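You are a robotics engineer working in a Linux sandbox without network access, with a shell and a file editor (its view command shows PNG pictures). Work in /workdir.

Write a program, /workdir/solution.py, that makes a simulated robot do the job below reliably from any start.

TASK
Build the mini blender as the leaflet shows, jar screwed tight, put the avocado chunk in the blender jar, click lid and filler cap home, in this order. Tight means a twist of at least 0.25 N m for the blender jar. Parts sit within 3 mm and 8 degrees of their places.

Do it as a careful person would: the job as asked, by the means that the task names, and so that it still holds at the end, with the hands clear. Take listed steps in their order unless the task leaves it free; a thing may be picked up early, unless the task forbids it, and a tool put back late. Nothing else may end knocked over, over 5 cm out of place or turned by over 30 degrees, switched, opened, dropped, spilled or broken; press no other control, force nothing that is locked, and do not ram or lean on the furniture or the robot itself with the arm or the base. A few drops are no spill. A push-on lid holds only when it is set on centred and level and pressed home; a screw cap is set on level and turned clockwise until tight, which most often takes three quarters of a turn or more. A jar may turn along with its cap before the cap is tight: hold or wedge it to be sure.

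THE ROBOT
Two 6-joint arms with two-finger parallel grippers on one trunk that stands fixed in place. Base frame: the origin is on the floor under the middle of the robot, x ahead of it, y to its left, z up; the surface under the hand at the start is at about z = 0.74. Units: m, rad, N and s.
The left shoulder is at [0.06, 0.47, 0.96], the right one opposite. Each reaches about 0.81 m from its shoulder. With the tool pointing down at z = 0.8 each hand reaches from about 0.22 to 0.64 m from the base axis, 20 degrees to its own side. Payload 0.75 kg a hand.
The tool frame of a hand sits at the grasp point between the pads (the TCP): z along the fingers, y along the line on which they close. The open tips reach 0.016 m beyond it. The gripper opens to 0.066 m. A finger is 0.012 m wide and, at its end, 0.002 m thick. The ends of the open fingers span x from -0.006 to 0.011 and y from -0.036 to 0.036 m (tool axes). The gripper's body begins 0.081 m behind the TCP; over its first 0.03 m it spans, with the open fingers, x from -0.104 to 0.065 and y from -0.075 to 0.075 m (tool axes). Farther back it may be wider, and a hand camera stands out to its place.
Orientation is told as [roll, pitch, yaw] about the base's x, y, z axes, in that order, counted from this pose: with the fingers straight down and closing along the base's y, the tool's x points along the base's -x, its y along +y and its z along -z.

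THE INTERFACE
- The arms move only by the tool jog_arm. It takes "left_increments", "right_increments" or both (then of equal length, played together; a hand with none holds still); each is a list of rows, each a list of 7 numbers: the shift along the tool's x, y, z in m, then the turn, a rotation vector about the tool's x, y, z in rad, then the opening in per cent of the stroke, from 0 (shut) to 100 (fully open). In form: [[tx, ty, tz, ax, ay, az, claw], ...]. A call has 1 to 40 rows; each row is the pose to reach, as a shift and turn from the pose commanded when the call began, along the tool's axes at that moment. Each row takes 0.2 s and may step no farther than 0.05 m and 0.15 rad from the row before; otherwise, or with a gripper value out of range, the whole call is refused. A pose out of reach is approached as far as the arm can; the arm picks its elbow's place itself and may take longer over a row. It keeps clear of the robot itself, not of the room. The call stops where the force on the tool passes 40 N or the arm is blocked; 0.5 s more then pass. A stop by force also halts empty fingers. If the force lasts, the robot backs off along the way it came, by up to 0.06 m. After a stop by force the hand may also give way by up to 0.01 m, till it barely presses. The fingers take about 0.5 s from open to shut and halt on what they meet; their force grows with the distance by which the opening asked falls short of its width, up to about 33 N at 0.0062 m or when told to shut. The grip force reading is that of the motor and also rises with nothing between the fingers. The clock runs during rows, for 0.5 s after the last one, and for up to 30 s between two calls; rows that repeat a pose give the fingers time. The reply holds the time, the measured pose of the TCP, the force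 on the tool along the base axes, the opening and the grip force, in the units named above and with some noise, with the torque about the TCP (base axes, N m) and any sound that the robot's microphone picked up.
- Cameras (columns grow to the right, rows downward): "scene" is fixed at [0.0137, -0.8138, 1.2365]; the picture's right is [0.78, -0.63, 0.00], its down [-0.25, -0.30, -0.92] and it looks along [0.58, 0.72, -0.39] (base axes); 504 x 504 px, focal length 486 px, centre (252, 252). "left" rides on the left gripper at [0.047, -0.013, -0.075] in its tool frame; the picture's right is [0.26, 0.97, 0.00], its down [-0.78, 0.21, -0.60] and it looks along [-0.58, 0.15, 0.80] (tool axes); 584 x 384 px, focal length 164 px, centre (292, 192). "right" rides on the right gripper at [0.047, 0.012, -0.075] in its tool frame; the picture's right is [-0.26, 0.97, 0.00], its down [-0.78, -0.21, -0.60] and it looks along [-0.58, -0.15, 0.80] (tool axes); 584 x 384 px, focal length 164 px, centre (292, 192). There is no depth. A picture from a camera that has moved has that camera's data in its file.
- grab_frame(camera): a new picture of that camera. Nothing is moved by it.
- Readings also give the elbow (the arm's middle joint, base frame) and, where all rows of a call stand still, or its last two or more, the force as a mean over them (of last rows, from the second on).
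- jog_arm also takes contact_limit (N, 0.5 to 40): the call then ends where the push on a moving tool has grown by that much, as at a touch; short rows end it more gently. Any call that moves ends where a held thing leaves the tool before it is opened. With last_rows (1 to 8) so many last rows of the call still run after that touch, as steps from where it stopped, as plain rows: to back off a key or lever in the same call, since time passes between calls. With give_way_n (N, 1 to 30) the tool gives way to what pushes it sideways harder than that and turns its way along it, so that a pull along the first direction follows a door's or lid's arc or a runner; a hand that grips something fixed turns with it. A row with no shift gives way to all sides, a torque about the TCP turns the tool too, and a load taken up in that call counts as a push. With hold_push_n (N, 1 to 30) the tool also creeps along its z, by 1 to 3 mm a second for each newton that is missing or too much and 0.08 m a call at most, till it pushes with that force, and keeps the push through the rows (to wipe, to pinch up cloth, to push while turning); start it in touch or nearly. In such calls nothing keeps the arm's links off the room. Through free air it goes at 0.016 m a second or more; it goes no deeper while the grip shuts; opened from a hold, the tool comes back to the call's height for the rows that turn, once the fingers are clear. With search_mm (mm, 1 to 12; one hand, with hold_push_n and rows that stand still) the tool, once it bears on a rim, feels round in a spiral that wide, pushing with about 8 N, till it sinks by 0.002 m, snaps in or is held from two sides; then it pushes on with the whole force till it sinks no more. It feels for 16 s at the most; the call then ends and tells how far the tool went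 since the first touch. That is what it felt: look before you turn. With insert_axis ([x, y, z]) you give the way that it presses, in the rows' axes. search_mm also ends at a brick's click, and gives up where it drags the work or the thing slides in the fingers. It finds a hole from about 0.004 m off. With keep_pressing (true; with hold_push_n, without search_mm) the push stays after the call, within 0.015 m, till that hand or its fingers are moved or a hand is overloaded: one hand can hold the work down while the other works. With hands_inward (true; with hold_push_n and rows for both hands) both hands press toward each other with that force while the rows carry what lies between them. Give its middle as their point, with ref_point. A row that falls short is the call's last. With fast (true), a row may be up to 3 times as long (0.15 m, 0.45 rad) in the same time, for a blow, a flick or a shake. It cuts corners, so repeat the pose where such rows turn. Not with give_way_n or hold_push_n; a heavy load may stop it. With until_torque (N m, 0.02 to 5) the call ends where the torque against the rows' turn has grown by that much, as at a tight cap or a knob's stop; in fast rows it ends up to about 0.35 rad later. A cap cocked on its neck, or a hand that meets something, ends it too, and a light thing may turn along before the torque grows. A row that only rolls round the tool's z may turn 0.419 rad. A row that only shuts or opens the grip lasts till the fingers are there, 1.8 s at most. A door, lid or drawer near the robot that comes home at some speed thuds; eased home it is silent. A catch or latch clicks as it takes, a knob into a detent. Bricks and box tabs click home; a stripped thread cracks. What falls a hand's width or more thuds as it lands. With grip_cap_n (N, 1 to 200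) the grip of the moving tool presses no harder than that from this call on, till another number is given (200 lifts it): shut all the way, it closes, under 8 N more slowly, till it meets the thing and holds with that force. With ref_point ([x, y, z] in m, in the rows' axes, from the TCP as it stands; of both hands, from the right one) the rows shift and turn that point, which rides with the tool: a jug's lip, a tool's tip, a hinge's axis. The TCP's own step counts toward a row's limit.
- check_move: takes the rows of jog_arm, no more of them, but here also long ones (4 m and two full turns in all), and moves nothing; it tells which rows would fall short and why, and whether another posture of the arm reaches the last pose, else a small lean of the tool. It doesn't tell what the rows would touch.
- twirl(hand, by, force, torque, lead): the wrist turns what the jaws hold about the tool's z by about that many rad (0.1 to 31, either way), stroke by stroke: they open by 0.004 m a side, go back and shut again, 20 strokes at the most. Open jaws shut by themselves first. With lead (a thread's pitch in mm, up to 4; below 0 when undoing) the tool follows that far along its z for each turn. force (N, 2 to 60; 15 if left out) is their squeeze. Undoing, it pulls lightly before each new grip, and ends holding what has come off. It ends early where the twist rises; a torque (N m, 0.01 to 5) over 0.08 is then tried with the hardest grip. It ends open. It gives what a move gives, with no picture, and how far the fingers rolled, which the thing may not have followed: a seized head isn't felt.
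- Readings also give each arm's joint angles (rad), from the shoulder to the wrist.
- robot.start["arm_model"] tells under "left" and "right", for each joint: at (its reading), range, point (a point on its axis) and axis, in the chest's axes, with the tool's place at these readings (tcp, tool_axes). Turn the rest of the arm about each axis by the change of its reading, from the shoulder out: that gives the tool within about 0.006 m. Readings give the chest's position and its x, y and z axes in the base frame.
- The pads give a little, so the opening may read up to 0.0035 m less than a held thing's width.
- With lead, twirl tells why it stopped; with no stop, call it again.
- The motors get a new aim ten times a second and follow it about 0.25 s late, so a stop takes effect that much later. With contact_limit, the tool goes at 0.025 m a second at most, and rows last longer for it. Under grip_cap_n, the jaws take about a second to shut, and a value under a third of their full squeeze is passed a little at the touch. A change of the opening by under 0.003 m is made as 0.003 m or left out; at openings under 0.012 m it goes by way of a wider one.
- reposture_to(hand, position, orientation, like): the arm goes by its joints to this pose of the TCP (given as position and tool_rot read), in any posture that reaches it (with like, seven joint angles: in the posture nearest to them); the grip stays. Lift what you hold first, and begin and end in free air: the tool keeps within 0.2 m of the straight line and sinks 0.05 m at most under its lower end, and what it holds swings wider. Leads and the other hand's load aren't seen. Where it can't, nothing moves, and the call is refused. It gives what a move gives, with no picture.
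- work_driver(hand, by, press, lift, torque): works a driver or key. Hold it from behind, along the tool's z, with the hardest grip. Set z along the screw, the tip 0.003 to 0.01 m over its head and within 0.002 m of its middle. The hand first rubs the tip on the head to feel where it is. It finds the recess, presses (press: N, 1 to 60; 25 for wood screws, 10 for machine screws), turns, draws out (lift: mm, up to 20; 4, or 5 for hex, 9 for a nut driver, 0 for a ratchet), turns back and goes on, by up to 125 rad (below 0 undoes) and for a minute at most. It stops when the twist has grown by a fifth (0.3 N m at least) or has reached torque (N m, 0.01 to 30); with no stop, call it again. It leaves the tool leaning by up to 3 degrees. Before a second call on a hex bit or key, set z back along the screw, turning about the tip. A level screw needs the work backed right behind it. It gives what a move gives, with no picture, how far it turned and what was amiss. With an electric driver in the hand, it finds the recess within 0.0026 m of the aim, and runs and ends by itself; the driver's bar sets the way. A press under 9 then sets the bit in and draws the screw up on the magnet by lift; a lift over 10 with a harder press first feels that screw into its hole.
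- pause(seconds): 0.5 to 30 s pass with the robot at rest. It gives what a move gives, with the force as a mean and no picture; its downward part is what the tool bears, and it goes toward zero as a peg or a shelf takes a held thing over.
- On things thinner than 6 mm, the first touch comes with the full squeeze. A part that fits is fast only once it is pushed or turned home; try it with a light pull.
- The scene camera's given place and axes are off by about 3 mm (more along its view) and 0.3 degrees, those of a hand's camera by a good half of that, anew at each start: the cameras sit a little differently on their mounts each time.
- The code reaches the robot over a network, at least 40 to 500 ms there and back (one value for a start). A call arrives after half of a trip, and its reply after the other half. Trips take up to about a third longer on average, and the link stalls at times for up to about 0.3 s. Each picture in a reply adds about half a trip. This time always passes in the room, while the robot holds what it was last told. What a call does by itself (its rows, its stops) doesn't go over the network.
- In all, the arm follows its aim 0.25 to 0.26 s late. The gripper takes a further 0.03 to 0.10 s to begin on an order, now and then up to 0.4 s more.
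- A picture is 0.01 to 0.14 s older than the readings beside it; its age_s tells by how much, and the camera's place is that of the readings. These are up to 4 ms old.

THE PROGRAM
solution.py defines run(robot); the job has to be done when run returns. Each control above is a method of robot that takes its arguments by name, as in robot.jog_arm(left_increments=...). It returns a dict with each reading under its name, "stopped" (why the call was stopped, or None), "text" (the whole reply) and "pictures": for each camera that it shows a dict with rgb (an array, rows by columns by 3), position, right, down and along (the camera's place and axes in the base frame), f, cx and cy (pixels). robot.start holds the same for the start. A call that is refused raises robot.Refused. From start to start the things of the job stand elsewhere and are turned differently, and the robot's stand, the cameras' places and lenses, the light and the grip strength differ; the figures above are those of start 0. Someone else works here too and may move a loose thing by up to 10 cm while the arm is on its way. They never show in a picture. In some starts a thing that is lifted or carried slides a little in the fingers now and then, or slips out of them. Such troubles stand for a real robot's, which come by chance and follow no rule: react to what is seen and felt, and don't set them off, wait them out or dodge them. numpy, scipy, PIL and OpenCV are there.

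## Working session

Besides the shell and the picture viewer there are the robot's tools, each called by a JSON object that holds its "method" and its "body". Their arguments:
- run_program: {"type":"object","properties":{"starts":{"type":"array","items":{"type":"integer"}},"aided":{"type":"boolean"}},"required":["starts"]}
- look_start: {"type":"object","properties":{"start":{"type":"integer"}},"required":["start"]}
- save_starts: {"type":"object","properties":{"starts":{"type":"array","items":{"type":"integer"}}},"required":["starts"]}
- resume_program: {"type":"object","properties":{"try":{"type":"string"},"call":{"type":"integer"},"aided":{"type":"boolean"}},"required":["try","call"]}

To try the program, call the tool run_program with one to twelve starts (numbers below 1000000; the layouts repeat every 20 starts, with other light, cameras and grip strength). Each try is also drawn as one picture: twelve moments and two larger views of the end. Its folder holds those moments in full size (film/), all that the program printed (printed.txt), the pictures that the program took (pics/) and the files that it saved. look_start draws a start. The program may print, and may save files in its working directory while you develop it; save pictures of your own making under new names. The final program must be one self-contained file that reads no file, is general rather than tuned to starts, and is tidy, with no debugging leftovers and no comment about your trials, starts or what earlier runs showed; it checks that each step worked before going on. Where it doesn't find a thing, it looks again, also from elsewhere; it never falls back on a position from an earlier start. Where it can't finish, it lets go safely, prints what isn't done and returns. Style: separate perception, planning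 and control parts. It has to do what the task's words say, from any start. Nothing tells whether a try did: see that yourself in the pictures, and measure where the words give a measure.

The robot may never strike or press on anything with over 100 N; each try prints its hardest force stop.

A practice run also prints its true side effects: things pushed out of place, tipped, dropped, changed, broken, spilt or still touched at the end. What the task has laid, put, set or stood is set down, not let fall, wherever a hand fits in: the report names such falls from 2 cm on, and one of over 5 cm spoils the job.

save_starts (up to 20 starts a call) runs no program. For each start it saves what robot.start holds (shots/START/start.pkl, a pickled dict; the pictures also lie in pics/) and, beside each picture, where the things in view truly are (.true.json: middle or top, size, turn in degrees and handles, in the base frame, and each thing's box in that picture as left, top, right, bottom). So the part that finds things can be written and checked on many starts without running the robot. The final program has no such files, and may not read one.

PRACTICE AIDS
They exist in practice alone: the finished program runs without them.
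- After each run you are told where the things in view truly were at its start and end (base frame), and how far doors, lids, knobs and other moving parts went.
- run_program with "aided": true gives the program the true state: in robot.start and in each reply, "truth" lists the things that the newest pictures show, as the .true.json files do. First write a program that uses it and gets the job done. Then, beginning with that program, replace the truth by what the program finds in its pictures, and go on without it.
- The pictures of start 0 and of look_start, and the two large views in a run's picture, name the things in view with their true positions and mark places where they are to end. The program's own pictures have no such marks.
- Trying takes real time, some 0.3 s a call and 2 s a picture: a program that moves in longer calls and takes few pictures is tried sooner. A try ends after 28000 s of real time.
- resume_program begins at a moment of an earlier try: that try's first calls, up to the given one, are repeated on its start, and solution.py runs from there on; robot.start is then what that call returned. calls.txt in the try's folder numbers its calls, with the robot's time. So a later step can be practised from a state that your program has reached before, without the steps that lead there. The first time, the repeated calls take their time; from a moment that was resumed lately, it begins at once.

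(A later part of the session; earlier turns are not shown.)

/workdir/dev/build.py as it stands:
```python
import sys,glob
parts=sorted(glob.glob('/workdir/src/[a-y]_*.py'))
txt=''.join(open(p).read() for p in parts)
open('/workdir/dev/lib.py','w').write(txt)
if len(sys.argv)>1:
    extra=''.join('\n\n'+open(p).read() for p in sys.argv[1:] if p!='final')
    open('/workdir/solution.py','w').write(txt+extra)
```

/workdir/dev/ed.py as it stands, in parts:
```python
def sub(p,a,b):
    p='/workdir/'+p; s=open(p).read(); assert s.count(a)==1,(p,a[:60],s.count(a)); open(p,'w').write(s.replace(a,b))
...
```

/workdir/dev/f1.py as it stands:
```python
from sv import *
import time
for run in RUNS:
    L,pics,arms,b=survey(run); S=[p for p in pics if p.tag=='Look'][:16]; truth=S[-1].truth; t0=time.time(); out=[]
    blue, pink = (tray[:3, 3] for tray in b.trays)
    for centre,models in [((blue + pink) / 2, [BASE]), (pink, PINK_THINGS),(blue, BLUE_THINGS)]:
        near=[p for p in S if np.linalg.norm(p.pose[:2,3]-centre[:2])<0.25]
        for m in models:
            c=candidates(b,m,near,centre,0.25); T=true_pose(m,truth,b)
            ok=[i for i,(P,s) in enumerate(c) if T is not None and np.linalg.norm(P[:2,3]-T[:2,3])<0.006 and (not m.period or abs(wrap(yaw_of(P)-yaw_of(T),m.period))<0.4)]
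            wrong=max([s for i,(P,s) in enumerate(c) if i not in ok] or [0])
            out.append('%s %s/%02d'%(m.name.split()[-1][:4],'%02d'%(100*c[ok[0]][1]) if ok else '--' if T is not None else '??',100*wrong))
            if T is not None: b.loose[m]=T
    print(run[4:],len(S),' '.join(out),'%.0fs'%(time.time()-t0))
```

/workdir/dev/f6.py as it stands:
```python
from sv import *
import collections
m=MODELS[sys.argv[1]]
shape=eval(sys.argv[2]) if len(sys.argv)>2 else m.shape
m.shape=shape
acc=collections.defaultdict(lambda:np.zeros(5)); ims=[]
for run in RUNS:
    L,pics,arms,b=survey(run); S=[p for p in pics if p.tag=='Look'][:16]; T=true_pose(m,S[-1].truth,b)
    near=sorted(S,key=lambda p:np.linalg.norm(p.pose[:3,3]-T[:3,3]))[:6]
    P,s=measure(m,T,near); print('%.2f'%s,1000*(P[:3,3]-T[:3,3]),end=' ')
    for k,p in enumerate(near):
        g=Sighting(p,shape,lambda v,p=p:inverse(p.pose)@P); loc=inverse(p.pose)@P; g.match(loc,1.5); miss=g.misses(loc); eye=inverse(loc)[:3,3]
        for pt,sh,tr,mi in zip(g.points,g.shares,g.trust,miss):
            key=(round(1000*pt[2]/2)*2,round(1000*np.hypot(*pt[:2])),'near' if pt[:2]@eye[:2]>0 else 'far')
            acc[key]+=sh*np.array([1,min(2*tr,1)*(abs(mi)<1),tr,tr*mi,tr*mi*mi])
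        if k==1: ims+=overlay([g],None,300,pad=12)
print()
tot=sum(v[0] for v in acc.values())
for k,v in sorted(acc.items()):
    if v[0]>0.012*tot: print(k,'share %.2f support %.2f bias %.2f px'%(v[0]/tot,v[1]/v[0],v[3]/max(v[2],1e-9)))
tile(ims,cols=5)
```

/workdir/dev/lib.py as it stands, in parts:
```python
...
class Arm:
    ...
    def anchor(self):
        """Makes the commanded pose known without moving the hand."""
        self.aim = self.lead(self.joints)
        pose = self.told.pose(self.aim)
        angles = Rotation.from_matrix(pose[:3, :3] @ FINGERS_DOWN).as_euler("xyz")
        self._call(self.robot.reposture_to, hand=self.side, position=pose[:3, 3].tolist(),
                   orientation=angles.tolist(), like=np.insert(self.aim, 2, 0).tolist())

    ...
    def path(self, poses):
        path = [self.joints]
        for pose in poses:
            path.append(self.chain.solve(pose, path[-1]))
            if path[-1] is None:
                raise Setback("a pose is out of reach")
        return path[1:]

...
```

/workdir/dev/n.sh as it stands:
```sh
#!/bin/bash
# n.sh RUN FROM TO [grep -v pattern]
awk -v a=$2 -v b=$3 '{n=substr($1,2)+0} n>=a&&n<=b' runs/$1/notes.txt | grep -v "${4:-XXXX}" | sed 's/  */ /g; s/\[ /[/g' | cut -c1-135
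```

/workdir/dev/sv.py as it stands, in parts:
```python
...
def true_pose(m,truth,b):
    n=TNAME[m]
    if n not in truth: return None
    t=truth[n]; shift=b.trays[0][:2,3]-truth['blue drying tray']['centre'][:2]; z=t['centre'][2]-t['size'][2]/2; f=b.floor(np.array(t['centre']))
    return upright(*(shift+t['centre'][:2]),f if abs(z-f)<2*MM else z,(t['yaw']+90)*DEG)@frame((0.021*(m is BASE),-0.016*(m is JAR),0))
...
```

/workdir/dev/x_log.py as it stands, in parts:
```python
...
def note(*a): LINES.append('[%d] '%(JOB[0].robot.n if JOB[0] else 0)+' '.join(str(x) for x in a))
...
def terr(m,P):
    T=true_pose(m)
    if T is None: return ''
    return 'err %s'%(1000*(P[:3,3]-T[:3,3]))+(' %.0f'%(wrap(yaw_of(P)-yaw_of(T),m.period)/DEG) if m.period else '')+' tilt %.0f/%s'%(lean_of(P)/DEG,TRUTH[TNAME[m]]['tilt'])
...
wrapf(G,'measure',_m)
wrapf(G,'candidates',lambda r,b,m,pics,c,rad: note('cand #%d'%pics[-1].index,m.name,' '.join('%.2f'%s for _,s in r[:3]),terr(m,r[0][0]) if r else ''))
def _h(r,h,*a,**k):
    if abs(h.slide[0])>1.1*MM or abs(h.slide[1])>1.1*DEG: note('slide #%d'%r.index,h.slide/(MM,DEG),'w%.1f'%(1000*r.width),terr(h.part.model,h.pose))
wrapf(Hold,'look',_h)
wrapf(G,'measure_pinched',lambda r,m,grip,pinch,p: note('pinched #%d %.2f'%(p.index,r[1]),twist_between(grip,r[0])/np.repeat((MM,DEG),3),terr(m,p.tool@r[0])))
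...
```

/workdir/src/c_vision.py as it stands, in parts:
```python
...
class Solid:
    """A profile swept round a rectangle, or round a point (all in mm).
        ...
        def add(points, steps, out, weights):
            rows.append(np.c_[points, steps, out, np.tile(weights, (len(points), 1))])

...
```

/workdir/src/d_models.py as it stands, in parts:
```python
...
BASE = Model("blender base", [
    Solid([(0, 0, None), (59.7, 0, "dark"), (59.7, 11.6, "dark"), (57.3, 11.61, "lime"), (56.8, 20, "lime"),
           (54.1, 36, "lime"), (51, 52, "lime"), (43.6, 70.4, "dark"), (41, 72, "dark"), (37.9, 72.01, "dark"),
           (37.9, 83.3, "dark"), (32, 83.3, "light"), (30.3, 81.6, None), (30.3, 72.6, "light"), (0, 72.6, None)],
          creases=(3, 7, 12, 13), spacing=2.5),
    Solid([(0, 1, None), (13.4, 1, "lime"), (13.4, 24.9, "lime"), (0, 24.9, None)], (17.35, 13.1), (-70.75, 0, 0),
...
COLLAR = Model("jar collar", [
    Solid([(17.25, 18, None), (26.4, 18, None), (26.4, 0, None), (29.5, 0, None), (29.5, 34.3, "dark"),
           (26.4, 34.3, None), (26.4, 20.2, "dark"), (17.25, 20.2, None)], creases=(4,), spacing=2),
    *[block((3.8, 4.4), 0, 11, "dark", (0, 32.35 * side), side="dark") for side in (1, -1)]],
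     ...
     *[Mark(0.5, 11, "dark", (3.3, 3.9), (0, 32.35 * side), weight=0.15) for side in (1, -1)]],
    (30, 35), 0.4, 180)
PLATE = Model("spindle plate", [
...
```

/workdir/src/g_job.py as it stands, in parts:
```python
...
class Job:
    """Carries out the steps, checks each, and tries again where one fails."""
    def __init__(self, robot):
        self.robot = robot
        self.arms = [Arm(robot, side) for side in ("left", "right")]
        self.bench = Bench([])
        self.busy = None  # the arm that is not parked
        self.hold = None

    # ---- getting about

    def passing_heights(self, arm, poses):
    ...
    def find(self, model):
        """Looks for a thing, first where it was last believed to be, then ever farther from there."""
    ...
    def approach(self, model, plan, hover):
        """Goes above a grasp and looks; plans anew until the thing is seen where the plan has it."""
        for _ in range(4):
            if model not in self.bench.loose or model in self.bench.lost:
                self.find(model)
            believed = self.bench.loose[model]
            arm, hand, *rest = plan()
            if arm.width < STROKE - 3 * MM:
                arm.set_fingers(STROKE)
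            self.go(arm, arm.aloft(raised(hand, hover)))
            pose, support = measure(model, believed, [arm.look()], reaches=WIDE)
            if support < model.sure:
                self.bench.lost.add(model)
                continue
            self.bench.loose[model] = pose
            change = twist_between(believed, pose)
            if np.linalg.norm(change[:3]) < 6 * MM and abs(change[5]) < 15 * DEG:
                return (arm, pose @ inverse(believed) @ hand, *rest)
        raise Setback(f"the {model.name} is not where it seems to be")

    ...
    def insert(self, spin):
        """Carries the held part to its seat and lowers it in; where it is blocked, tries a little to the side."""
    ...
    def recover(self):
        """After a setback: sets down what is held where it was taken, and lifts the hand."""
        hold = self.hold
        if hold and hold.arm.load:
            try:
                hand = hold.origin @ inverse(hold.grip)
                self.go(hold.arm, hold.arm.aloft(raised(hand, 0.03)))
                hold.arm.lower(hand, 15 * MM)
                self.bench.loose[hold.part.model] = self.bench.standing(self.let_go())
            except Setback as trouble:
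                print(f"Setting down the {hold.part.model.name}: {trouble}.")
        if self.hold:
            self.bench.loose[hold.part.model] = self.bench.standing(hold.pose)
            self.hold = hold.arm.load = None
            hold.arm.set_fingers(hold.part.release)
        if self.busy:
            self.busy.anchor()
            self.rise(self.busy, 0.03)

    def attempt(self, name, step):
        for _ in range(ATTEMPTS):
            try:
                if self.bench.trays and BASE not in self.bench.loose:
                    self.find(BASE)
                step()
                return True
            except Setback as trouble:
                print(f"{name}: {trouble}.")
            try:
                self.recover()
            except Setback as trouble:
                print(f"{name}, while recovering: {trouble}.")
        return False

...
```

View /tmp/a.png

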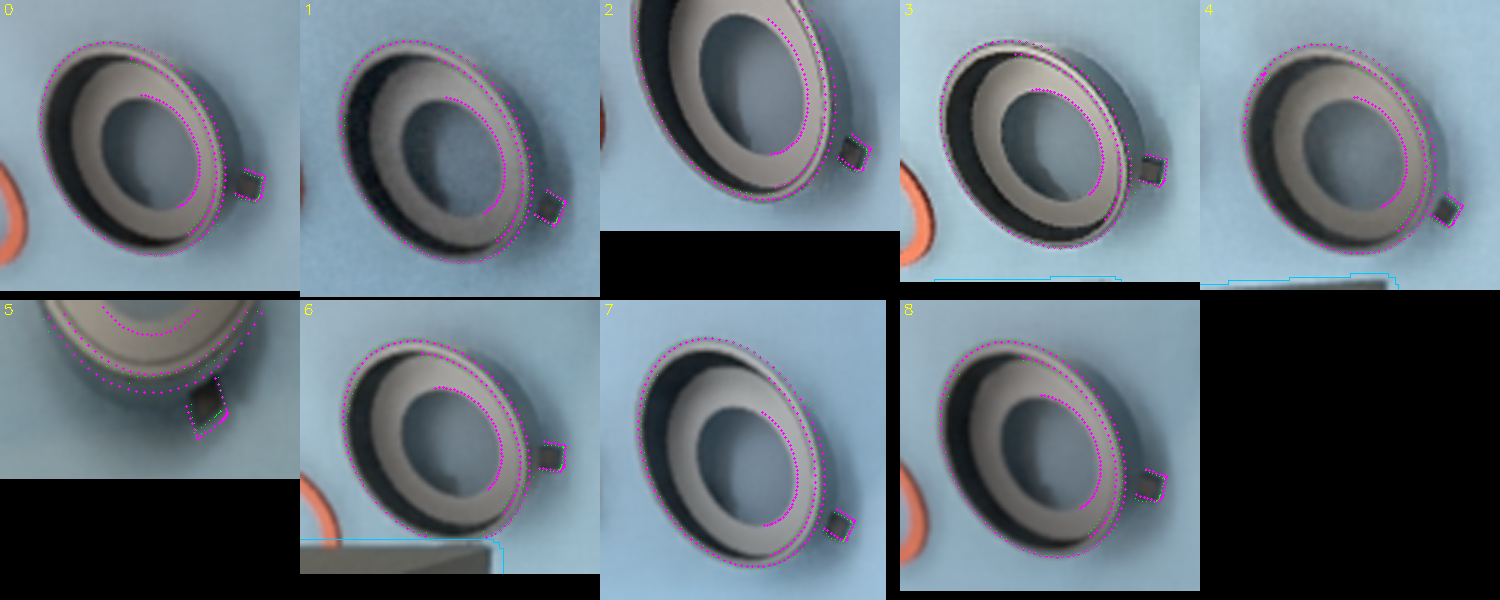

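```bash
cd /workdir/dev && python3 f6.py "jar collar" "[Solid([(17.25, 18, None), (26.4, 18, None), (26.4, 0, None), (29.5, 0, None), (29.5, 34.3, 'any'),(26.4, 34.3, 'dark'), (26.4, 20.2, 'any'), (17.25, 20.2, None)], creases=(4,5,6,7), spacing=2),*m.shape[1:]]"; python3 f6.py "beater"; python3 f6.py "speed knob"
```

```text
0.73 [-0.4 -0.1  0.1] 0.68 [0.5 0.1 0. ] 0.73 [-0.1  0.3  0.2] 0.78 [ 0.1 -0.   0.4] 0.69 [ 0.1 -0.4  0.1] 0.65 [ 0.2 -0.5  0.3] 0.73 [-0.1 -0.1  0. ] 0.69 [-0.3  0.2 -0. ] 0.69 [ 0.5 -0.2 -0.2] 0.70 [-0.3  0.  -0. ] 
(20, 17, 'far') share 0.08 support 0.84 bias -0.54 px
(20, 17, 'near') share 0.09 support 0.88 bias -0.40 px
(20, 26, 'far') share 0.13 support 0.96 bias -0.10 px
(20, 26, 'near') share 0.05 support 0.78 bias -0.49 px
(34, 26, 'far') share 0.13 support 0.31 bias 1.12 px
(34, 26, 'near') share 0.15 support 0.49 bias 0.63 px
(34, 30, 'far') share 0.14 support 0.81 bias 0.26 px
(34, 30, 'near') share 0.17 support 0.70 bias -0.36 px
0.77 [0.2 1.1 0.5] 0.74 [-1.  -0.5  1. ] 0.57 [-0.  -0.9  0.1] 0.63 [-1.2  0.1  0.3] 0.72 [-0.3  0.1  0.5] 0.71 [-0.1 -0.   1.1] 0.83 [-0.2 -0.4  0.5] 0.60 [0.4 2.1 0.1] 0.74 [-0.3 -0.   1.1] 0.57 [1.1 0.4 0.4] 
(0, 7, 'near') share 0.11 support 0.62 bias 0.52 px
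(4, 7, 'near') share 0.03 support 0.75 bias 0.17 px
(4, 8, 'near') share 0.02 support 0.82 bias 0.21 px
(4, 9, 'far') share 0.01 support 0.57 bias 0.33 px
(4, 9, 'near') share 0.02 support 0.83 bias 0.24 px
(4, 10, 'far') share 0.02 support 0.66 bias 0.24 px
(4, 10, 'near') share 0.02 support 0.84 bias 0.25 px
(4, 11, 'far') share 0.02 support 0.75 bias 0.20 px
(4, 11, 'near') share 0.02 support 0.82 bias 0.26 px
(4, 12, 'far') share 0.02 support 0.76 bias 0.18 px
(4, 12, 'near') share 0.02 support 0.84 bias 0.24 px
(4, 13, 'far') share 0.02 support 0.84 bias 0.14 px
(4, 13, 'near') share 0.02 support 0.85 bias 0.24 px
(4, 14, 'far') share 0.02 support 0.88 bias 0.14 px
(4, 14, 'near') share 0.02 support 0.85 bias 0.25 px
(4, 15, 'far') share 0.02 support 0.85 bias 0.14 px
(4, 15, 'near') share 0.02 support 0.85 bias 0.25 px
(4, 16, 'far') share 0.02 support 0.84 bias 0.16 px
(4, 16, 'near') share 0.02 support 0.81 bias 0.25 px
(4, 17, 'far') share 0.04 support 0.79 bias -0.03 px
(4, 17, 'near') share 0.05 support 0.82 bias 0.39 px
(12, 7, 'far') share 0.08 support 0.69 bias -0.44 px
(12, 7, 'near') share 0.12 support 0.76 bias -0.41 px
(16, 5, 'far') share 0.08 support 0.43 bias 0.40 px
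(16, 5, 'near') share 0.08 support 0.50 bias 0.71 px
0.78 [ 1.9 -0.9  0.2] 0.81 [-1.2  0.1  0.3] 0.93 [-0.3 -0.   0.4] 0.94 [-0.4 -0.6  0.3] 0.88 [-0.5  0.6  0.1] 0.79 [-0.7  0.3  0.6] 0.97 [-0.4  0.1  0.7] 0.85 [0.7 0.6 0.2] 0.83 [-0.   0.9  0.3] 0.79 [ 1.  -0.2  1. ] 
(16, 1, 'far') share 0.01 support 0.98 bias 0.06 px
(16, 2, 'far') share 0.02 support 0.92 bias -0.22 px
(16, 6, 'far') share 0.02 support 0.94 bias -0.10 px
(16, 10, 'far') share 0.02 support 0.95 bias -0.05 px
(16, 13, 'far') share 0.01 support 0.97 bias -0.03 px
(16, 14, 'far') share 0.40 support 0.92 bias -0.11 px
(16, 14, 'near') share 0.38 support 0.73 bias 0.22 px
```

```bash
cd /workdir/dev && python3 - <<'EOF'
import re
s=open('f6.py').read()
s=s.replace("    near=sorted(S,","    if len(sys.argv)>3: S=[p for p in pics if p.tag==m.name.split()[-1] and not L['pics'][p.index]['hold'] and m.name in L['pics'][p.index]['bench']['loose']][-1:]; T=true_pose(m,S[0].truth,b) if S else None\n    if not S: continue\n    near=sorted(S,").replace("if k==1:","if k==min(1,len(near)-1):")
open('f6.py','w').write(s)
EOF
V="[Solid([(17.0, 18, None), (26.4, 18, None), (26.4, 0, None), (29.5, 0, None), (29.5, 34.3, 'any'),(27.4, 34.3, 'dark'), (26.4, 20.2, 'any'), (17.0, 20.2, None)], creases=(4,5,6,7), spacing=2),*m.shape[1:]]"
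python3 f6.py "jar collar" "$V"; python3 f6.py "jar collar" "m.shape" h | head -1;  python3 f6.py "jar collar" "$V" h
```

```text
0.76 [-0.4 -0.2 -0.2] 0.73 [ 0.4 -0.  -0.4] 0.79 [-0.1  0.1 -0.1] 0.81 [ 0.2 -0.1  0.1] 0.72 [ 0.  -0.4 -0.2] 0.66 [ 0.1 -0.4 -0.3] 0.75 [-0.1 -0.1 -0.3] 0.75 [-0.4  0.1 -0.3] 0.75 [ 0.5 -0.3 -0.6] 0.74 [-0.3 -0.  -0.5] 
(20, 17, 'far') share 0.08 support 0.89 bias -0.26 px
(20, 17, 'near') share 0.09 support 0.90 bias -0.23 px
(20, 26, 'far') share 0.12 support 0.97 bias -0.01 px
(20, 26, 'near') share 0.07 support 0.61 bias -0.47 px
(34, 27, 'far') share 0.13 support 0.59 bias 0.62 px
(34, 27, 'near') share 0.15 support 0.65 bias 0.36 px
(34, 30, 'far') share 0.14 support 0.78 bias 0.26 px
(34, 30, 'near') share 0.16 support 0.65 bias -0.35 px
0.74 [ 0.9  0.2 -0.2] 0.77 [ 0.6  0.3 -0.2] 0.71 [0.5 0.6 0.1] 0.77 [ 0.3 -0.5 -0.1] 0.81 [ 0.2 -0.3  0.2] 0.81 [ 0.  -0.4  0.2] 0.82 [-0.3 -0.3  0.3] 0.58 [0.8 0.  0.5] 0.61 [-1.   0.4 -0.1] 
0.66 [ 0.7  0.2 -0.2] 0.78 [ 0.4  0.3 -0.3] 0.79 [ 0.5  0.6 -0. ] 0.74 [ 0.1 -0.4 -0.2] 0.77 [ 0.3 -0.1 -0.1] 0.77 [ 0.1 -0.3 -0.2] 0.76 [-0.3 -0.3  0.1] 0.56 [0.8 0.  0.5] 0.58 [-1.3  0.8 -0.6] 
(20, 17, 'far') share 0.08 support 0.71 bias -0.64 px
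(20, 17, 'near') share 0.09 support 0.84 bias 0.16 px
(20, 26, 'far') share 0.13 support 0.76 bias -0.42 px
(20, 26, 'near') share 0.06 support 0.48 bias -0.01 px
(34, 27, 'far') share 0.13 support 0.19 bias 0.71 px
(34, 27, 'near') share 0.15 support 0.62 bias -0.38 px
(34, 30, 'far') share 0.14 support 0.98 bias -0.16 px
(34, 30, 'near') share 0.15 support 0.95 bias -0.06 px
```

View /tmp/a.png

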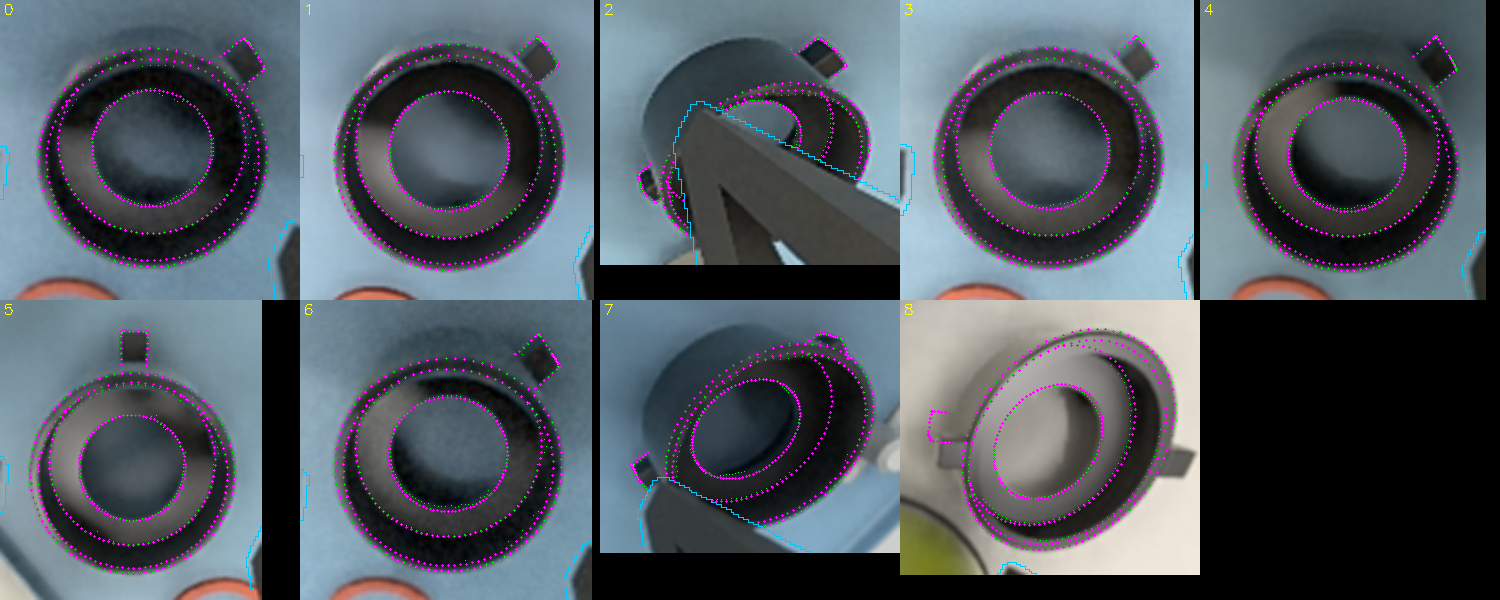

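```bash
cd /workdir && cat > /tmp/e3.py <<'EOF'
import sys; sys.path.insert(0,'/workdir/dev')
from ed import *
D='src/d_models.py'
sub(D,'''    Solid([(17.25, 18, None), (26.4, 18, None), (26.4, 0, None), (29.5, 0, None), (29.5, 34.3, "dark"),
           (26.4, 34.3, None), (26.4, 20.2, "dark"), (17.25, 20.2, None)], creases=(4,), spacing=2),''','''    Solid([(17.15, 18, None), (26.4, 18, None), (26.4, 0, None), (29.5, 0, None), (29.5, 34.3, "any"),
           (27, 34.3, "dark"), (26.4, 20.2, "any"), (17.15, 20.2, None)], creases=(4, 6, 7), spacing=2),''')
sub(D,'(30, 35), 0.4, 180)','(30, 35), 0.5, 180)')
G='src/g_job.py'
sub(G,'''        self.hold = None

''','''        self.hold = None
        self.wanted = None  # the loose thing that the present step is after

''')
sub(G,'''        for _ in range(4):
            if model not in self.bench.loose or''','''        self.wanted = model
        for _ in range(4):
            if model not in self.bench.loose or''')
sub(G,'''        if self.busy:
            self.busy.anchor()
''','''        if self.wanted in self.bench.loose:
            self.bench.lost.add(self.wanted)
        if self.busy:
            self.busy.anchor()
''')
sub(G,'''                if self.bench.trays and BASE not in self.bench.loose:
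''','''                if BASE in self.bench.lost:
''')
X='dev/x_log.py'
sub(X,"' '.join('%.2f'%s for _,s in r[:3]),terr(m,r[0][0]) if r else ''))","' '.join('%.2f'%s for _,s in r[:3]),terr(m,r[0][0]) if r else ''))\n_find=Job.find\ndef find(j,m): note('FIND',m.name); _find(j,m)\nJob.find=find")
sub(X,"note('cand #%d'%pics[-1].index,","note('cand #%d'%(pics[-1].index if pics else -1),")
EOF
python3 /tmp/e3.py && python3 dev/build.py dev/x_log.py && cd dev && sed -i 's/        for m in models:/        for m in models:\n            if len(sys.argv)>1 and m.name not in sys.argv[1:]:\n                if true_pose(m,truth,b) is not None and m is BASE: b.loose[m]=true_pose(m,truth,b)\n                continue/' f1.py && python3 f1.py "jar collar"
```

```text
start1 16 coll 78/34 7s
start3 16 coll 71/32 8s
start6 16 coll 75/34 8s
start9 16 coll 82/48 12s
start10 16 coll 76/32 7s
start2 16 coll 66/25 8s
start4 16 coll 79/36 9s
start7 16 coll 76/41 7s
start18 16 coll 72/31 6s
start0 16 coll 72/31 5s
```

```bash
cd /workdir && sed -i 's/(30, 35), 0.5, 180)/(30, 35), 0.52, 180)/' src/d_models.py && python3 dev/build.py dev/x_log.py && grep -n "wanted" src/g_job.py && python3 -c "
import ast;ast.parse(open('solution.py').read())" && ls runs | tail -3
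```

```text
68:        self.wanted = None  # the loose thing that the present step is after
175:        self.wanted = model
472:        if self.wanted in self.bench.loose:
473:            self.bench.lost.add(self.wanted)
032_start2
032_start4
032_start7
```

{"method": "run_program", "body": {"starts": [21,23,25,28,31,33], "aided": true}}

```text
start 21: the program ran to its end; ended at 1062 s after 627 calls; force stops 0; side effects: none; picture: runs/033_start21/film.png
truly, at the start (base frame, m): jar collar middle [0.4, 0.197, 0.762], turned -30.0 degrees; spindle plate middle [0.495, 0.302, 0.758], turned -70.0 degrees; sealing ring middle [0.487, 0.195, 0.748], turned -90.0 degrees; drive coupling middle [0.32, 0.187, 0.751], turned -90.0 degrees; speed knob middle [0.459, 0.397, 0.748], turned -89.0 degrees; blunt beater middle [0.305, 0.282, 0.752], turned 125.0 degrees; blender jar middle [0.471, -0.231, 0.799], turned -92.0 degrees; avocado chunk middle [0.34, -0.139, 0.757], turned 113.0 degrees; blender jar top [0.47, -0.246, 0.759], turned 88.0 degrees; jar lid middle [0.375, -0.247, 0.755], turned -92.0 degrees; filler cap middle [0.295, -0.254, 0.754], turned -92.0 degrees; pink drying tray middle [0.397, -0.198, 0.746], turned -92.0 degrees; mini blender base middle [0.445, 0.022, 0.782], turned -90.0 degrees; blue drying tray middle [0.405, 0.247, 0.747], turned -90.0 degrees; yellow t-shirt middle [0.621, 0.283, 0.771], its own corners (two of the hem, then the upper outer ends) [[0.701, 0.287, 0.741], [0.629, 0.279, 0.741], [0.573, 0.381, 0.741], [0.677, 0.206, 0.741]], the middle of its top edge [0.538, 0.306, 0.746], 21% lying open
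truly, at the end (base frame, m): jar collar middle [0.361, -0.007, 0.829], turned -88.0 degrees; spindle plate middle [0.361, -0.006, 0.84], turned -109.0 degrees; sealing ring middle [0.36, -0.006, 0.835], turned -110.0 degrees; speed knob middle [0.282, -0.011, 0.774], turned -87.0 degrees; blunt beater middle [0.361, -0.006, 0.853], turned 112.0 degrees; blender jar middle [0.376, -0.004, 0.893], turned -169.0 degrees; blender jar top [0.361, -0.007, 0.853], turned 11.0 degrees; jar lid middle [0.361, -0.007, 0.953], turned -75.0 degrees; filler cap middle [0.361, -0.007, 0.968], turned -76.0 degrees; blue drying tray middle [0.405, 0.247, 0.747], turned -90.0 degrees; hair towel middle [0.602, -0.461, 0.761], its own corners [[0.678, -0.385, 0.743], [0.61, -0.442, 0.743], [0.463, -0.407, 0.778], [0.566, -0.584, 0.746]], 28% lying open; brush cushion middle [0.483, -0.697, 0.746], turned -5.0 degrees; pink drying tray middle [0.397, -0.198, 0.746], turned -92.0 degrees; yellow t-shirt middle [0.621, 0.283, 0.772], its own corners (two of the hem, then the upper outer ends) [[0.701, 0.287, 0.741], [0.629, 0.279, 0.741], [0.573, 0.381, 0.741], [0.677, 0.206, 0.741]], the middle of its top edge [0.538, 0.306, 0.746], 21% lying open; brush frame middle [0.623, -0.697, 0.744], turned 2.0 degrees
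[627] The job is done.

start 23: the program ran to its end; ended at 997 s after 635 calls; force stops 0; side effects: none; picture: runs/033_start23/film.png
truly, at the start (base frame, m): jar collar middle [0.45, 0.297, 0.762], turned -30.0 degrees; spindle plate middle [0.545, 0.402, 0.758], turned -70.0 degrees; sealing ring middle [0.537, 0.295, 0.748], turned -90.0 degrees; drive coupling middle [0.37, 0.287, 0.751], turned -90.0 degrees; speed knob middle [0.466, 0.494, 0.748], turned -156.0 degrees; blunt beater middle [0.406, 0.424, 0.753], turned 103.0 degrees; blender jar middle [0.5, -0.137, 0.799], turned -90.0 degrees; avocado chunk middle [0.365, -0.051, 0.757], turned 115.0 degrees; blender jar top [0.5, -0.152, 0.759], turned 90.0 degrees; jar lid middle [0.405, -0.157, 0.755], turned -90.0 degrees; filler cap middle [0.324, -0.167, 0.754], turned -90.0 degrees; pink drying tray middle [0.425, -0.107, 0.746], turned -90.0 degrees; mini blender base middle [0.495, 0.122, 0.782], turned -90.0 degrees; blue drying tray middle [0.455, 0.347, 0.747], turned -90.0 degrees
truly, at the end (base frame, m): jar collar middle [0.368, 0.083, 0.829], turned -90.0 degrees; spindle plate middle [0.368, 0.083, 0.84], turned -117.0 degrees; sealing ring middle [0.369, 0.084, 0.835], turned -119.0 degrees; speed knob middle [0.289, 0.083, 0.774], turned -91.0 degrees; blunt beater middle [0.368, 0.083, 0.853], turned 56.0 degrees; blender jar middle [0.383, 0.085, 0.893], turned -173.0 degrees; avocado chunk middle [0.356, 0.087, 0.872], turned 91.0 degrees; blender jar top [0.368, 0.083, 0.853], turned 7.0 degrees; jar lid middle [0.368, 0.083, 0.953], turned -106.0 degrees; filler cap middle [0.368, 0.083, 0.968], turned -45.0 degrees; blue drying tray middle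 [0.454, 0.347, 0.747], turned -90.0 degrees; brush cushion middle [0.533, -0.597, 0.746], turned -5.0 degrees; yellow t-shirt middle [0.671, 0.383, 0.771], its own corners (two of the hem, then the upper outer ends) [[0.751, 0.387, 0.741], [0.679, 0.379, 0.741], [0.623, 0.481, 0.741], [0.727, 0.306, 0.741]], the middle of its top edge [0.588, 0.406, 0.746], 21% lying open; hair towel middle [0.652, -0.361, 0.761], its own corners [[0.728, -0.285, 0.743], [0.66, -0.342, 0.743], [0.513, -0.307, 0.778], [0.616, -0.484, 0.746]], 28% lying open; brush back middle [0.541, -0.788, 0.755], turned -90.0 degrees; mini blender base middle [0.347, 0.083, 0.782], turned -90.0 degrees
[635] The job is done.

start 25: the program ran to its end; ended at 950 s after 638 calls; force stops 0; side effects: none; picture: runs/033_start25/film.png
truly, at the start (base frame, m): jar collar middle [0.4, 0.247, 0.762], turned -30.0 degrees; spindle plate middle [0.495, 0.352, 0.758], turned -70.0 degrees; sealing ring middle [0.487, 0.245, 0.748], turned -90.0 degrees; drive coupling middle [0.32, 0.237, 0.751], turned -90.0 degrees; speed knob middle [0.342, 0.376, 0.752], turned 171.0 degrees; blunt beater middle [0.471, 0.443, 0.748], turned 91.0 degrees; blender jar middle [0.475, -0.165, 0.799], turned -92.0 degrees; avocado chunk middle [0.344, -0.074, 0.757], turned 113.0 degrees; blender jar top [0.474, -0.18, 0.759], turned 88.0 degrees; jar lid middle [0.379, -0.181, 0.755], turned -92.0 degrees; filler cap middle [0.299, -0.188, 0.754], turned -92.0 degrees; pink drying tray middle [0.401, -0.132, 0.746], turned -92.0 degrees; mini blender base middle [0.445, 0.072, 0.782], turned -90.0 degrees; blue drying tray middle [0.405, 0.297, 0.747], turned -90.0 degrees
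truly, at the end (base frame, m): jar collar middle [0.36, 0.058, 0.829], turned -89.0 degrees; spindle plate middle [0.359, 0.058, 0.84], turned -125.0 degrees; sealing ring middle [0.36, 0.058, 0.835], turned -133.0 degrees; speed knob middle [0.281, 0.056, 0.774], turned -88.0 degrees; blunt beater middle [0.359, 0.058, 0.853], turned 36.0 degrees; blender jar middle [0.374, 0.053, 0.893], turned 160.0 degrees; avocado chunk middle [0.361, 0.072, 0.871], turned 168.0 degrees; blender jar top [0.36, 0.058, 0.853], turned -20.0 degrees; jar lid middle [0.36, 0.058, 0.953], turned -93.0 degrees; filler cap middle [0.36, 0.058, 0.968], turned -46.0 degrees; blue drying tray middle [0.405, 0.297, 0.747], turned -90.0 degrees; brush cushion middle [0.483, -0.647, 0.746], turned -5.0 degrees; hair towel middle [0.602, -0.411, 0.761], its own corners [[0.678, -0.335, 0.743], [0.61, -0.392, 0.743], [0.463, -0.357, 0.778], [0.566, -0.534, 0.746]], 28% lying open; yellow t-shirt middle [0.621, 0.333, 0.771], its own corners (two of the hem, then the upper outer ends) [[0.701, 0.337, 0.741], [0.629, 0.329, 0.741], [0.573, 0.431, 0.741], [0.677, 0.256, 0.741]], the middle of its top edge [0.538, 0.356, 0.746], 21% lying open; brush frame middle [0.623, -0.647, 0.744], turned 2.0 degrees; pink drying tray middle [0.401, -0.132, 0.746], turned -92.0 degrees
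[638] The job is done.

start 28: the program ran to its end; ended at 1101 s after 349 calls; force stops 0; side effects: kid tee was pushed out of place; picture: runs/033_start28/film.png
truly, at the start (base frame, m): jar collar middle [0.4, 0.097, 0.762], turned -30.0 degrees; spindle plate middle [0.495, 0.202, 0.758], turned -70.0 degrees; sealing ring middle [0.487, 0.095, 0.748], turned -90.0 degrees; drive coupling middle [0.32, 0.087, 0.751], turned -90.0 degrees; speed knob middle [0.425, 0.277, 0.748], turned -78.0 degrees; blunt beater middle [0.296, 0.298, 0.748], turned 85.0 degrees; blender jar middle [0.48, -0.333, 0.799], turned -90.0 degrees; avocado chunk middle [0.345, -0.247, 0.757], turned 115.0 degrees; blender jar top [0.48, -0.348, 0.759], turned 90.0 degrees; jar lid middle [0.385, -0.353, 0.755], turned -90.0 degrees; filler cap middle [0.305, -0.363, 0.754], turned -90.0 degrees; mini blender base middle [0.445, -0.078, 0.782], turned -90.0 degrees; pink drying tray middle [0.405, -0.303, 0.746], turned -90.0 degrees; blue drying tray middle [0.405, 0.147, 0.747], turned -90.0 degrees; yellow t-shirt middle [0.621, 0.183, 0.771], its own corners (two of the hem, then the upper outer ends) [[0.701, 0.187, 0.741], [0.629, 0.179, 0.741], [0.573, 0.281, 0.741], [0.677, 0.106, 0.741]], the middle of its top edge [0.538, 0.206, 0.746], 21% lying open; hair towel middle [0.602, -0.561, 0.761], its own corners [[0.678, -0.485, 0.743], [0.61, -0.542, 0.743], [0.463, -0.507, 0.778], [0.566, -0.684, 0.746]], 28% lying open
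truly, at the end (base frame, m): jar collar middle [0.286, -0.181, 0.77], turned -17.0 degrees; spindle plate middle [0.384, -0.064, 0.766], turned -65.0 degrees; sealing ring middle [0.4, -0.158, 0.759], turned -76.0 degrees; drive coupling middle [0.289, -0.289, 0.819], turned -70.0 degrees; speed knob middle [0.329, 0.036, 0.748], turned -55.0 degrees; blunt beater middle [0.296, 0.298, 0.748], turned 85.0 degrees; blender jar middle [0.497, -0.414, 0.799], turned -64.0 degrees; avocado chunk middle [0.338, -0.394, 0.757], turned 141.0 degrees; blender jar top [0.504, -0.428, 0.759], turned 116.0 degrees; jar lid middle [0.42, -0.473, 0.755], turned -64.0 degrees; filler cap middle [0.352, -0.516, 0.754], turned -64.0 degrees; pink drying tray middle [0.417, -0.421, 0.746], turned -64.0 degrees; mini blender base middle [0.269, -0.296, 0.782], turned -70.0 degrees; hair towel middle [0.602, -0.561, 0.761], its own corners [[0.678, -0.485, 0.743], [0.61, -0.542, 0.743], [0.464, -0.514, 0.784], [0.566, -0.684, 0.746]], 27% lying open; blue drying tray middle [0.312, -0.113, 0.753], turned -86.0 degrees; brush cushion middle [0.483, -0.797, 0.746], turned -5.0 degrees
[138] Fit the speed knob: it slipped out of the fingers.
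[242] Fit the speed knob: the blender base is not to be found.
[345] Fit the speed knob: no arm can both take it and fit it.
[349] Not done: Fit the speed knob; Fit the jar collar; Fit the spindle plate; Fit the sealing ring; Fit the beater; Fit the blender jar; Screw the jar tight; Put the avocado chunk in; Fit the jar lid; Fit the filler cap.

start 31: the program ran to its end; ended at 1122 s after 636 calls; force stops 0; side effects: none; picture: runs/033_start31/film.png
truly, at the start (base frame, m): jar collar middle [0.45, 0.147, 0.762], turned -30.0 degrees; spindle plate middle [0.545, 0.252, 0.758], turned -70.0 degrees; sealing ring middle [0.537, 0.145, 0.748], turned -90.0 degrees; drive coupling middle [0.37, 0.137, 0.751], turned -90.0 degrees; speed knob middle [0.522, 0.347, 0.748], turned 164.0 degrees; blunt beater middle [0.384, 0.244, 0.752], turned -79.0 degrees; blender jar middle [0.485, -0.288, 0.799], turned -91.0 degrees; avocado chunk middle [0.351, -0.2, 0.757], turned 114.0 degrees; blender jar top [0.485, -0.303, 0.759], turned 89.0 degrees; jar lid middle [0.39, -0.307, 0.755], turned -91.0 degrees; filler cap middle [0.309, -0.316, 0.754], turned -91.0 degrees; blue drying tray middle [0.455, 0.197, 0.747], turned -90.0 degrees; mini blender base middle [0.495, -0.028, 0.782], turned -90.0 degrees; pink drying tray middle [0.41, -0.257, 0.746], turned -91.0 degrees; yellow t-shirt middle [0.671, 0.233, 0.771], its own corners (two of the hem, then the upper outer ends) [[0.751, 0.237, 0.741], [0.679, 0.229, 0.741], [0.623, 0.331, 0.741], [0.727, 0.156, 0.741]], the middle of its top edge [0.588, 0.256, 0.746], 21% lying open
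truly, at the end (base frame, m): jar collar middle [0.372, -0.014, 0.829], turned -90.0 degrees; spindle plate middle [0.372, -0.014, 0.84], turned -102.0 degrees; sealing ring middle [0.371, -0.013, 0.835], turned -113.0 degrees; speed knob middle [0.292, -0.014, 0.774], turned -90.0 degrees; blunt beater middle [0.372, -0.014, 0.853], turned -92.0 degrees; blender jar middle [0.387, -0.011, 0.893], turned -172.0 degrees; avocado chunk middle [0.382, -0.021, 0.873], turned 64.0 degrees; blender jar top [0.372, -0.014, 0.853], turned 8.0 degrees; jar lid middle [0.372, -0.014, 0.953], turned -59.0 degrees; filler cap middle [0.372, -0.014, 0.968], turned -61.0 degrees; pink drying tray middle [0.41, -0.257, 0.746], turned -91.0 degrees; blue drying tray middle [0.455, 0.197, 0.747], turned -90.0 degrees; hair towel middle [0.652, -0.511, 0.761], its own corners [[0.728, -0.435, 0.743], [0.66, -0.492, 0.743], [0.513, -0.457, 0.778], [0.616, -0.634, 0.746]], 28% lying open; brush cushion middle [0.533, -0.747, 0.746], turned -5.0 degrees
[636] The job is done.

start 33: the program ran to its end; ended at 1046 s after 628 calls; force stops 0; side effects: none; picture: runs/033_start33/film.png
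truly, at the start (base frame, m): jar collar middle [0.45, 0.247, 0.762], turned -30.0 degrees; spindle plate middle [0.545, 0.352, 0.758], turned -70.0 degrees; sealing ring middle [0.537, 0.245, 0.748], turned -90.0 degrees; drive coupling middle [0.37, 0.237, 0.751], turned -90.0 degrees; speed knob middle [0.293, 0.324, 0.748], turned -156.0 degrees; blunt beater middle [0.39, 0.448, 0.748], turned -53.0 degrees; blender jar middle [0.521, -0.18, 0.799], turned -86.0 degrees; avocado chunk middle [0.381, -0.102, 0.757], turned 119.0 degrees; blender jar top [0.522, -0.194, 0.759], turned 94.0 degrees; jar lid middle [0.427, -0.206, 0.755], turned -86.0 degrees; filler cap middle [0.348, -0.221, 0.754], turned -86.0 degrees; pink drying tray middle [0.444, -0.154, 0.746], turned -86.0 degrees; mini blender base middle [0.495, 0.072, 0.782], turned -90.0 degrees; blue drying tray middle [0.455, 0.297, 0.747], turned -90.0 degrees
truly, at the end (base frame, m): jar collar middle [0.369, 0.032, 0.829], turned -87.0 degrees; spindle plate middle [0.369, 0.031, 0.84], turned -114.0 degrees; sealing ring middle [0.37, 0.033, 0.835], turned -121.0 degrees; speed knob middle [0.291, 0.029, 0.774], turned -86.0 degrees; blunt beater middle [0.369, 0.031, 0.853], turned -104.0 degrees; blender jar middle [0.379, 0.021, 0.893], turned 131.0 degrees; avocado chunk middle [0.374, 0.041, 0.874], turned -125.0 degrees; blender jar top [0.369, 0.032, 0.853], turned -49.0 degrees; jar lid middle [0.369, 0.032, 0.953], turned -66.0 degrees; filler cap middle [0.369, 0.032, 0.968], turned -39.0 degrees; blue drying tray middle [0.455, 0.297, 0.747], turned -90.0 degrees; brush cushion middle [0.533, -0.647, 0.746], turned -5.0 degrees; hair towel middle [0.652, -0.411, 0.761], its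 own corners [[0.728, -0.335, 0.743], [0.66, -0.392, 0.743], [0.513, -0.357, 0.778], [0.616, -0.534, 0.746]], 28% lying open; pink drying tray middle [0.444, -0.154, 0.746], turned -86.0 degrees; yellow t-shirt middle [0.671, 0.333, 0.771], its own corners (two of the hem, then the upper outer ends) [[0.751, 0.337, 0.741], [0.679, 0.329, 0.741], [0.623, 0.431, 0.741], [0.727, 0.256, 0.741]], the middle of its top edge [0.588, 0.356, 0.746], 21% lying open
[628] The job is done.
```

```bash
cd /workdir && dev/n.sh 033_start28 120 175 "press " | head -50
```

```text
[121] see #23 speed knob 0.97 [0.9 -0.2 -0.4] err [-0.2 -0.1 0.8] 2 tilt 0/0
[130] glide [-0.6 0.8 2.3] F10 w45.6
[131] MOVED jar collar [0.401, 0.096, 0.762] -> [0.403, 0.1, 0.762] yaw -30.0 -30.0 tilt 0
[133] MOVED jar collar [0.403, 0.1, 0.762] -> [0.403, 0.101, 0.786] yaw -30.0 -29.0 tilt 1
[133] MOVED spindle plate [0.498, 0.203, 0.758] -> [0.497, 0.205, 0.784] yaw -70.0 -69.0 tilt 1
[133] MOVED sealing ring [0.49, 0.097, 0.748] -> [0.49, 0.099, 0.772] yaw -90.0 -90.0 tilt 1
[134] MOVED jar collar [0.403, 0.101, 0.786] -> [0.4, 0.103, 0.805] yaw -29.0 -30.0 tilt 2
[134] MOVED spindle plate [0.497, 0.205, 0.784] -> [0.495, 0.206, 0.804] yaw -69.0 -69.0 tilt 2
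[134] MOVED sealing ring [0.49, 0.099, 0.772] -> [0.488, 0.101, 0.79] yaw -90.0 -90.0 tilt 2
[135] MOVED jar collar [0.4, 0.103, 0.805] -> [0.349, -0.076, 0.801] yaw -30.0 -37.0 tilt 3
[135] MOVED spindle plate [0.495, 0.206, 0.804] -> [0.456, 0.016, 0.8] yaw -69.0 -76.0 tilt 3
[135] MOVED sealing ring [0.488, 0.101, 0.79] -> [0.436, -0.085, 0.785] yaw -90.0 -97.0 tilt 3
[135] MOVED blender jar [0.48, -0.333, 0.799] -> [0.488, -0.366, 0.799] yaw -90.0 -81.0 tilt 0
[135] MOVED avocado chunk [0.345, -0.247, 0.757] -> [0.342, -0.3, 0.757] yaw 115.0 124.0 tilt 0
[135] MOVED jar lid [0.385, -0.353, 0.755] -> [0.397, -0.4, 0.755] yaw -90.0 -81.0 tilt 0
[135] MOVED filler cap [0.305, -0.363, 0.754] -> [0.319, -0.421, 0.754] yaw -90.0 -81.0 tilt 0
[135] MOVED mini blender base [0.333, -0.04, 0.782] -> [0.294, -0.192, 0.782] yaw -92.0 -74.0 tilt 0
[136] MOVED jar collar [0.349, -0.076, 0.801] -> [0.349, -0.074, 0.846] yaw -37.0 -36.0 tilt 4
[136] MOVED spindle plate [0.456, 0.016, 0.8] -> [0.456, 0.018, 0.845] yaw -76.0 -76.0 tilt 4
[136] MOVED sealing ring [0.436, -0.085, 0.785] -> [0.436, -0.083, 0.829] yaw -97.0 -97.0 tilt 4
[137] MOVED jar collar [0.349, -0.074, 0.846] -> [0.29, -0.218, 0.837] yaw -36.0 -29.0 tilt 5
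[137] MOVED spindle plate [0.456, 0.018, 0.845] -> [0.39, -0.098, 0.842] yaw -76.0 -71.0 tilt 5
[137] MOVED sealing ring [0.436, -0.083, 0.829] -> [0.391, -0.188, 0.824] yaw -97.0 -91.0 tilt 5
[137] MOVED blender jar [0.488, -0.366, 0.799] -> [0.497, -0.414, 0.799] yaw -81.0 -64.0 tilt 0
[137] MOVED avocado chunk [0.342, -0.3, 0.757] -> [0.338, -0.393, 0.757] yaw 124.0 141.0 tilt 0
[137] MOVED jar lid [0.397, -0.4, 0.755] -> [0.42, -0.472, 0.755] yaw -81.0 -64.0 tilt 0
[137] MOVED filler cap [0.319, -0.421, 0.754] -> [0.351, -0.515, 0.754] yaw -81.0 -65.0 tilt 0
[137] MOVED mini blender base [0.294, -0.192, 0.782] -> [0.27, -0.295, 0.782] yaw -74.0 -69.0 tilt 0
[138] MOVED jar collar [0.29, -0.218, 0.837] -> [0.289, -0.216, 0.831] yaw -29.0 -29.0 tilt 4
[138] MOVED spindle plate [0.39, -0.098, 0.842] -> [0.39, -0.096, 0.817] yaw -71.0 -71.0 tilt 4
[138] MOVED sealing ring [0.391, -0.188, 0.824] -> [0.391, -0.188, 0.813] yaw -91.0 -91.0 tilt 4
[138] !! Fit the speed knob: it slipped out of the fingers.
[139] MOVED jar collar [0.289, -0.216, 0.831] -> [0.286, -0.181, 0.77] yaw -29.0 -17.0 tilt 3
[139] MOVED spindle plate [0.39, -0.096, 0.817] -> [0.384, -0.064, 0.766] yaw -71.0 -65.0 tilt 3
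[139] MOVED sealing ring [0.391, -0.188, 0.813] -> [0.4, -0.158, 0.759] yaw -91.0 -76.0 tilt 3
[139] MOVED speed knob [0.33, -0.005, 0.803] -> [0.327, 0.038, 0.748] yaw -81.0 -55.0 tilt 0
[141] FIND speed knob
[151] cand #27 jar collar 0.27 0.24 0.18 err [163.2 161.1 -12.3] -85 tilt 0/3
[151] cand #27 sealing ring 0.14 0.11 0.08 err [24.2 159.2 -16.5] tilt 0/3
[151] cand #27 speed knob 0.95 0.53 0.49 err [2.5 -0.1 2.7] 1 tilt 0/0
[160] cand #29 speed knob 0.95 0.29 0.17 err [0.8 -0.8 3. ] -1 tilt 0/0
[160] plan left tilt 15 roll 20 room 8 [0.]
[163] see #30 speed knob 0.87 [0.1 0.2 -0.7] err [0.8 -0.6 2.3] 2 tilt 0/0
[171] glide [-1.1 1.9 0.4] F2 w46.1
```

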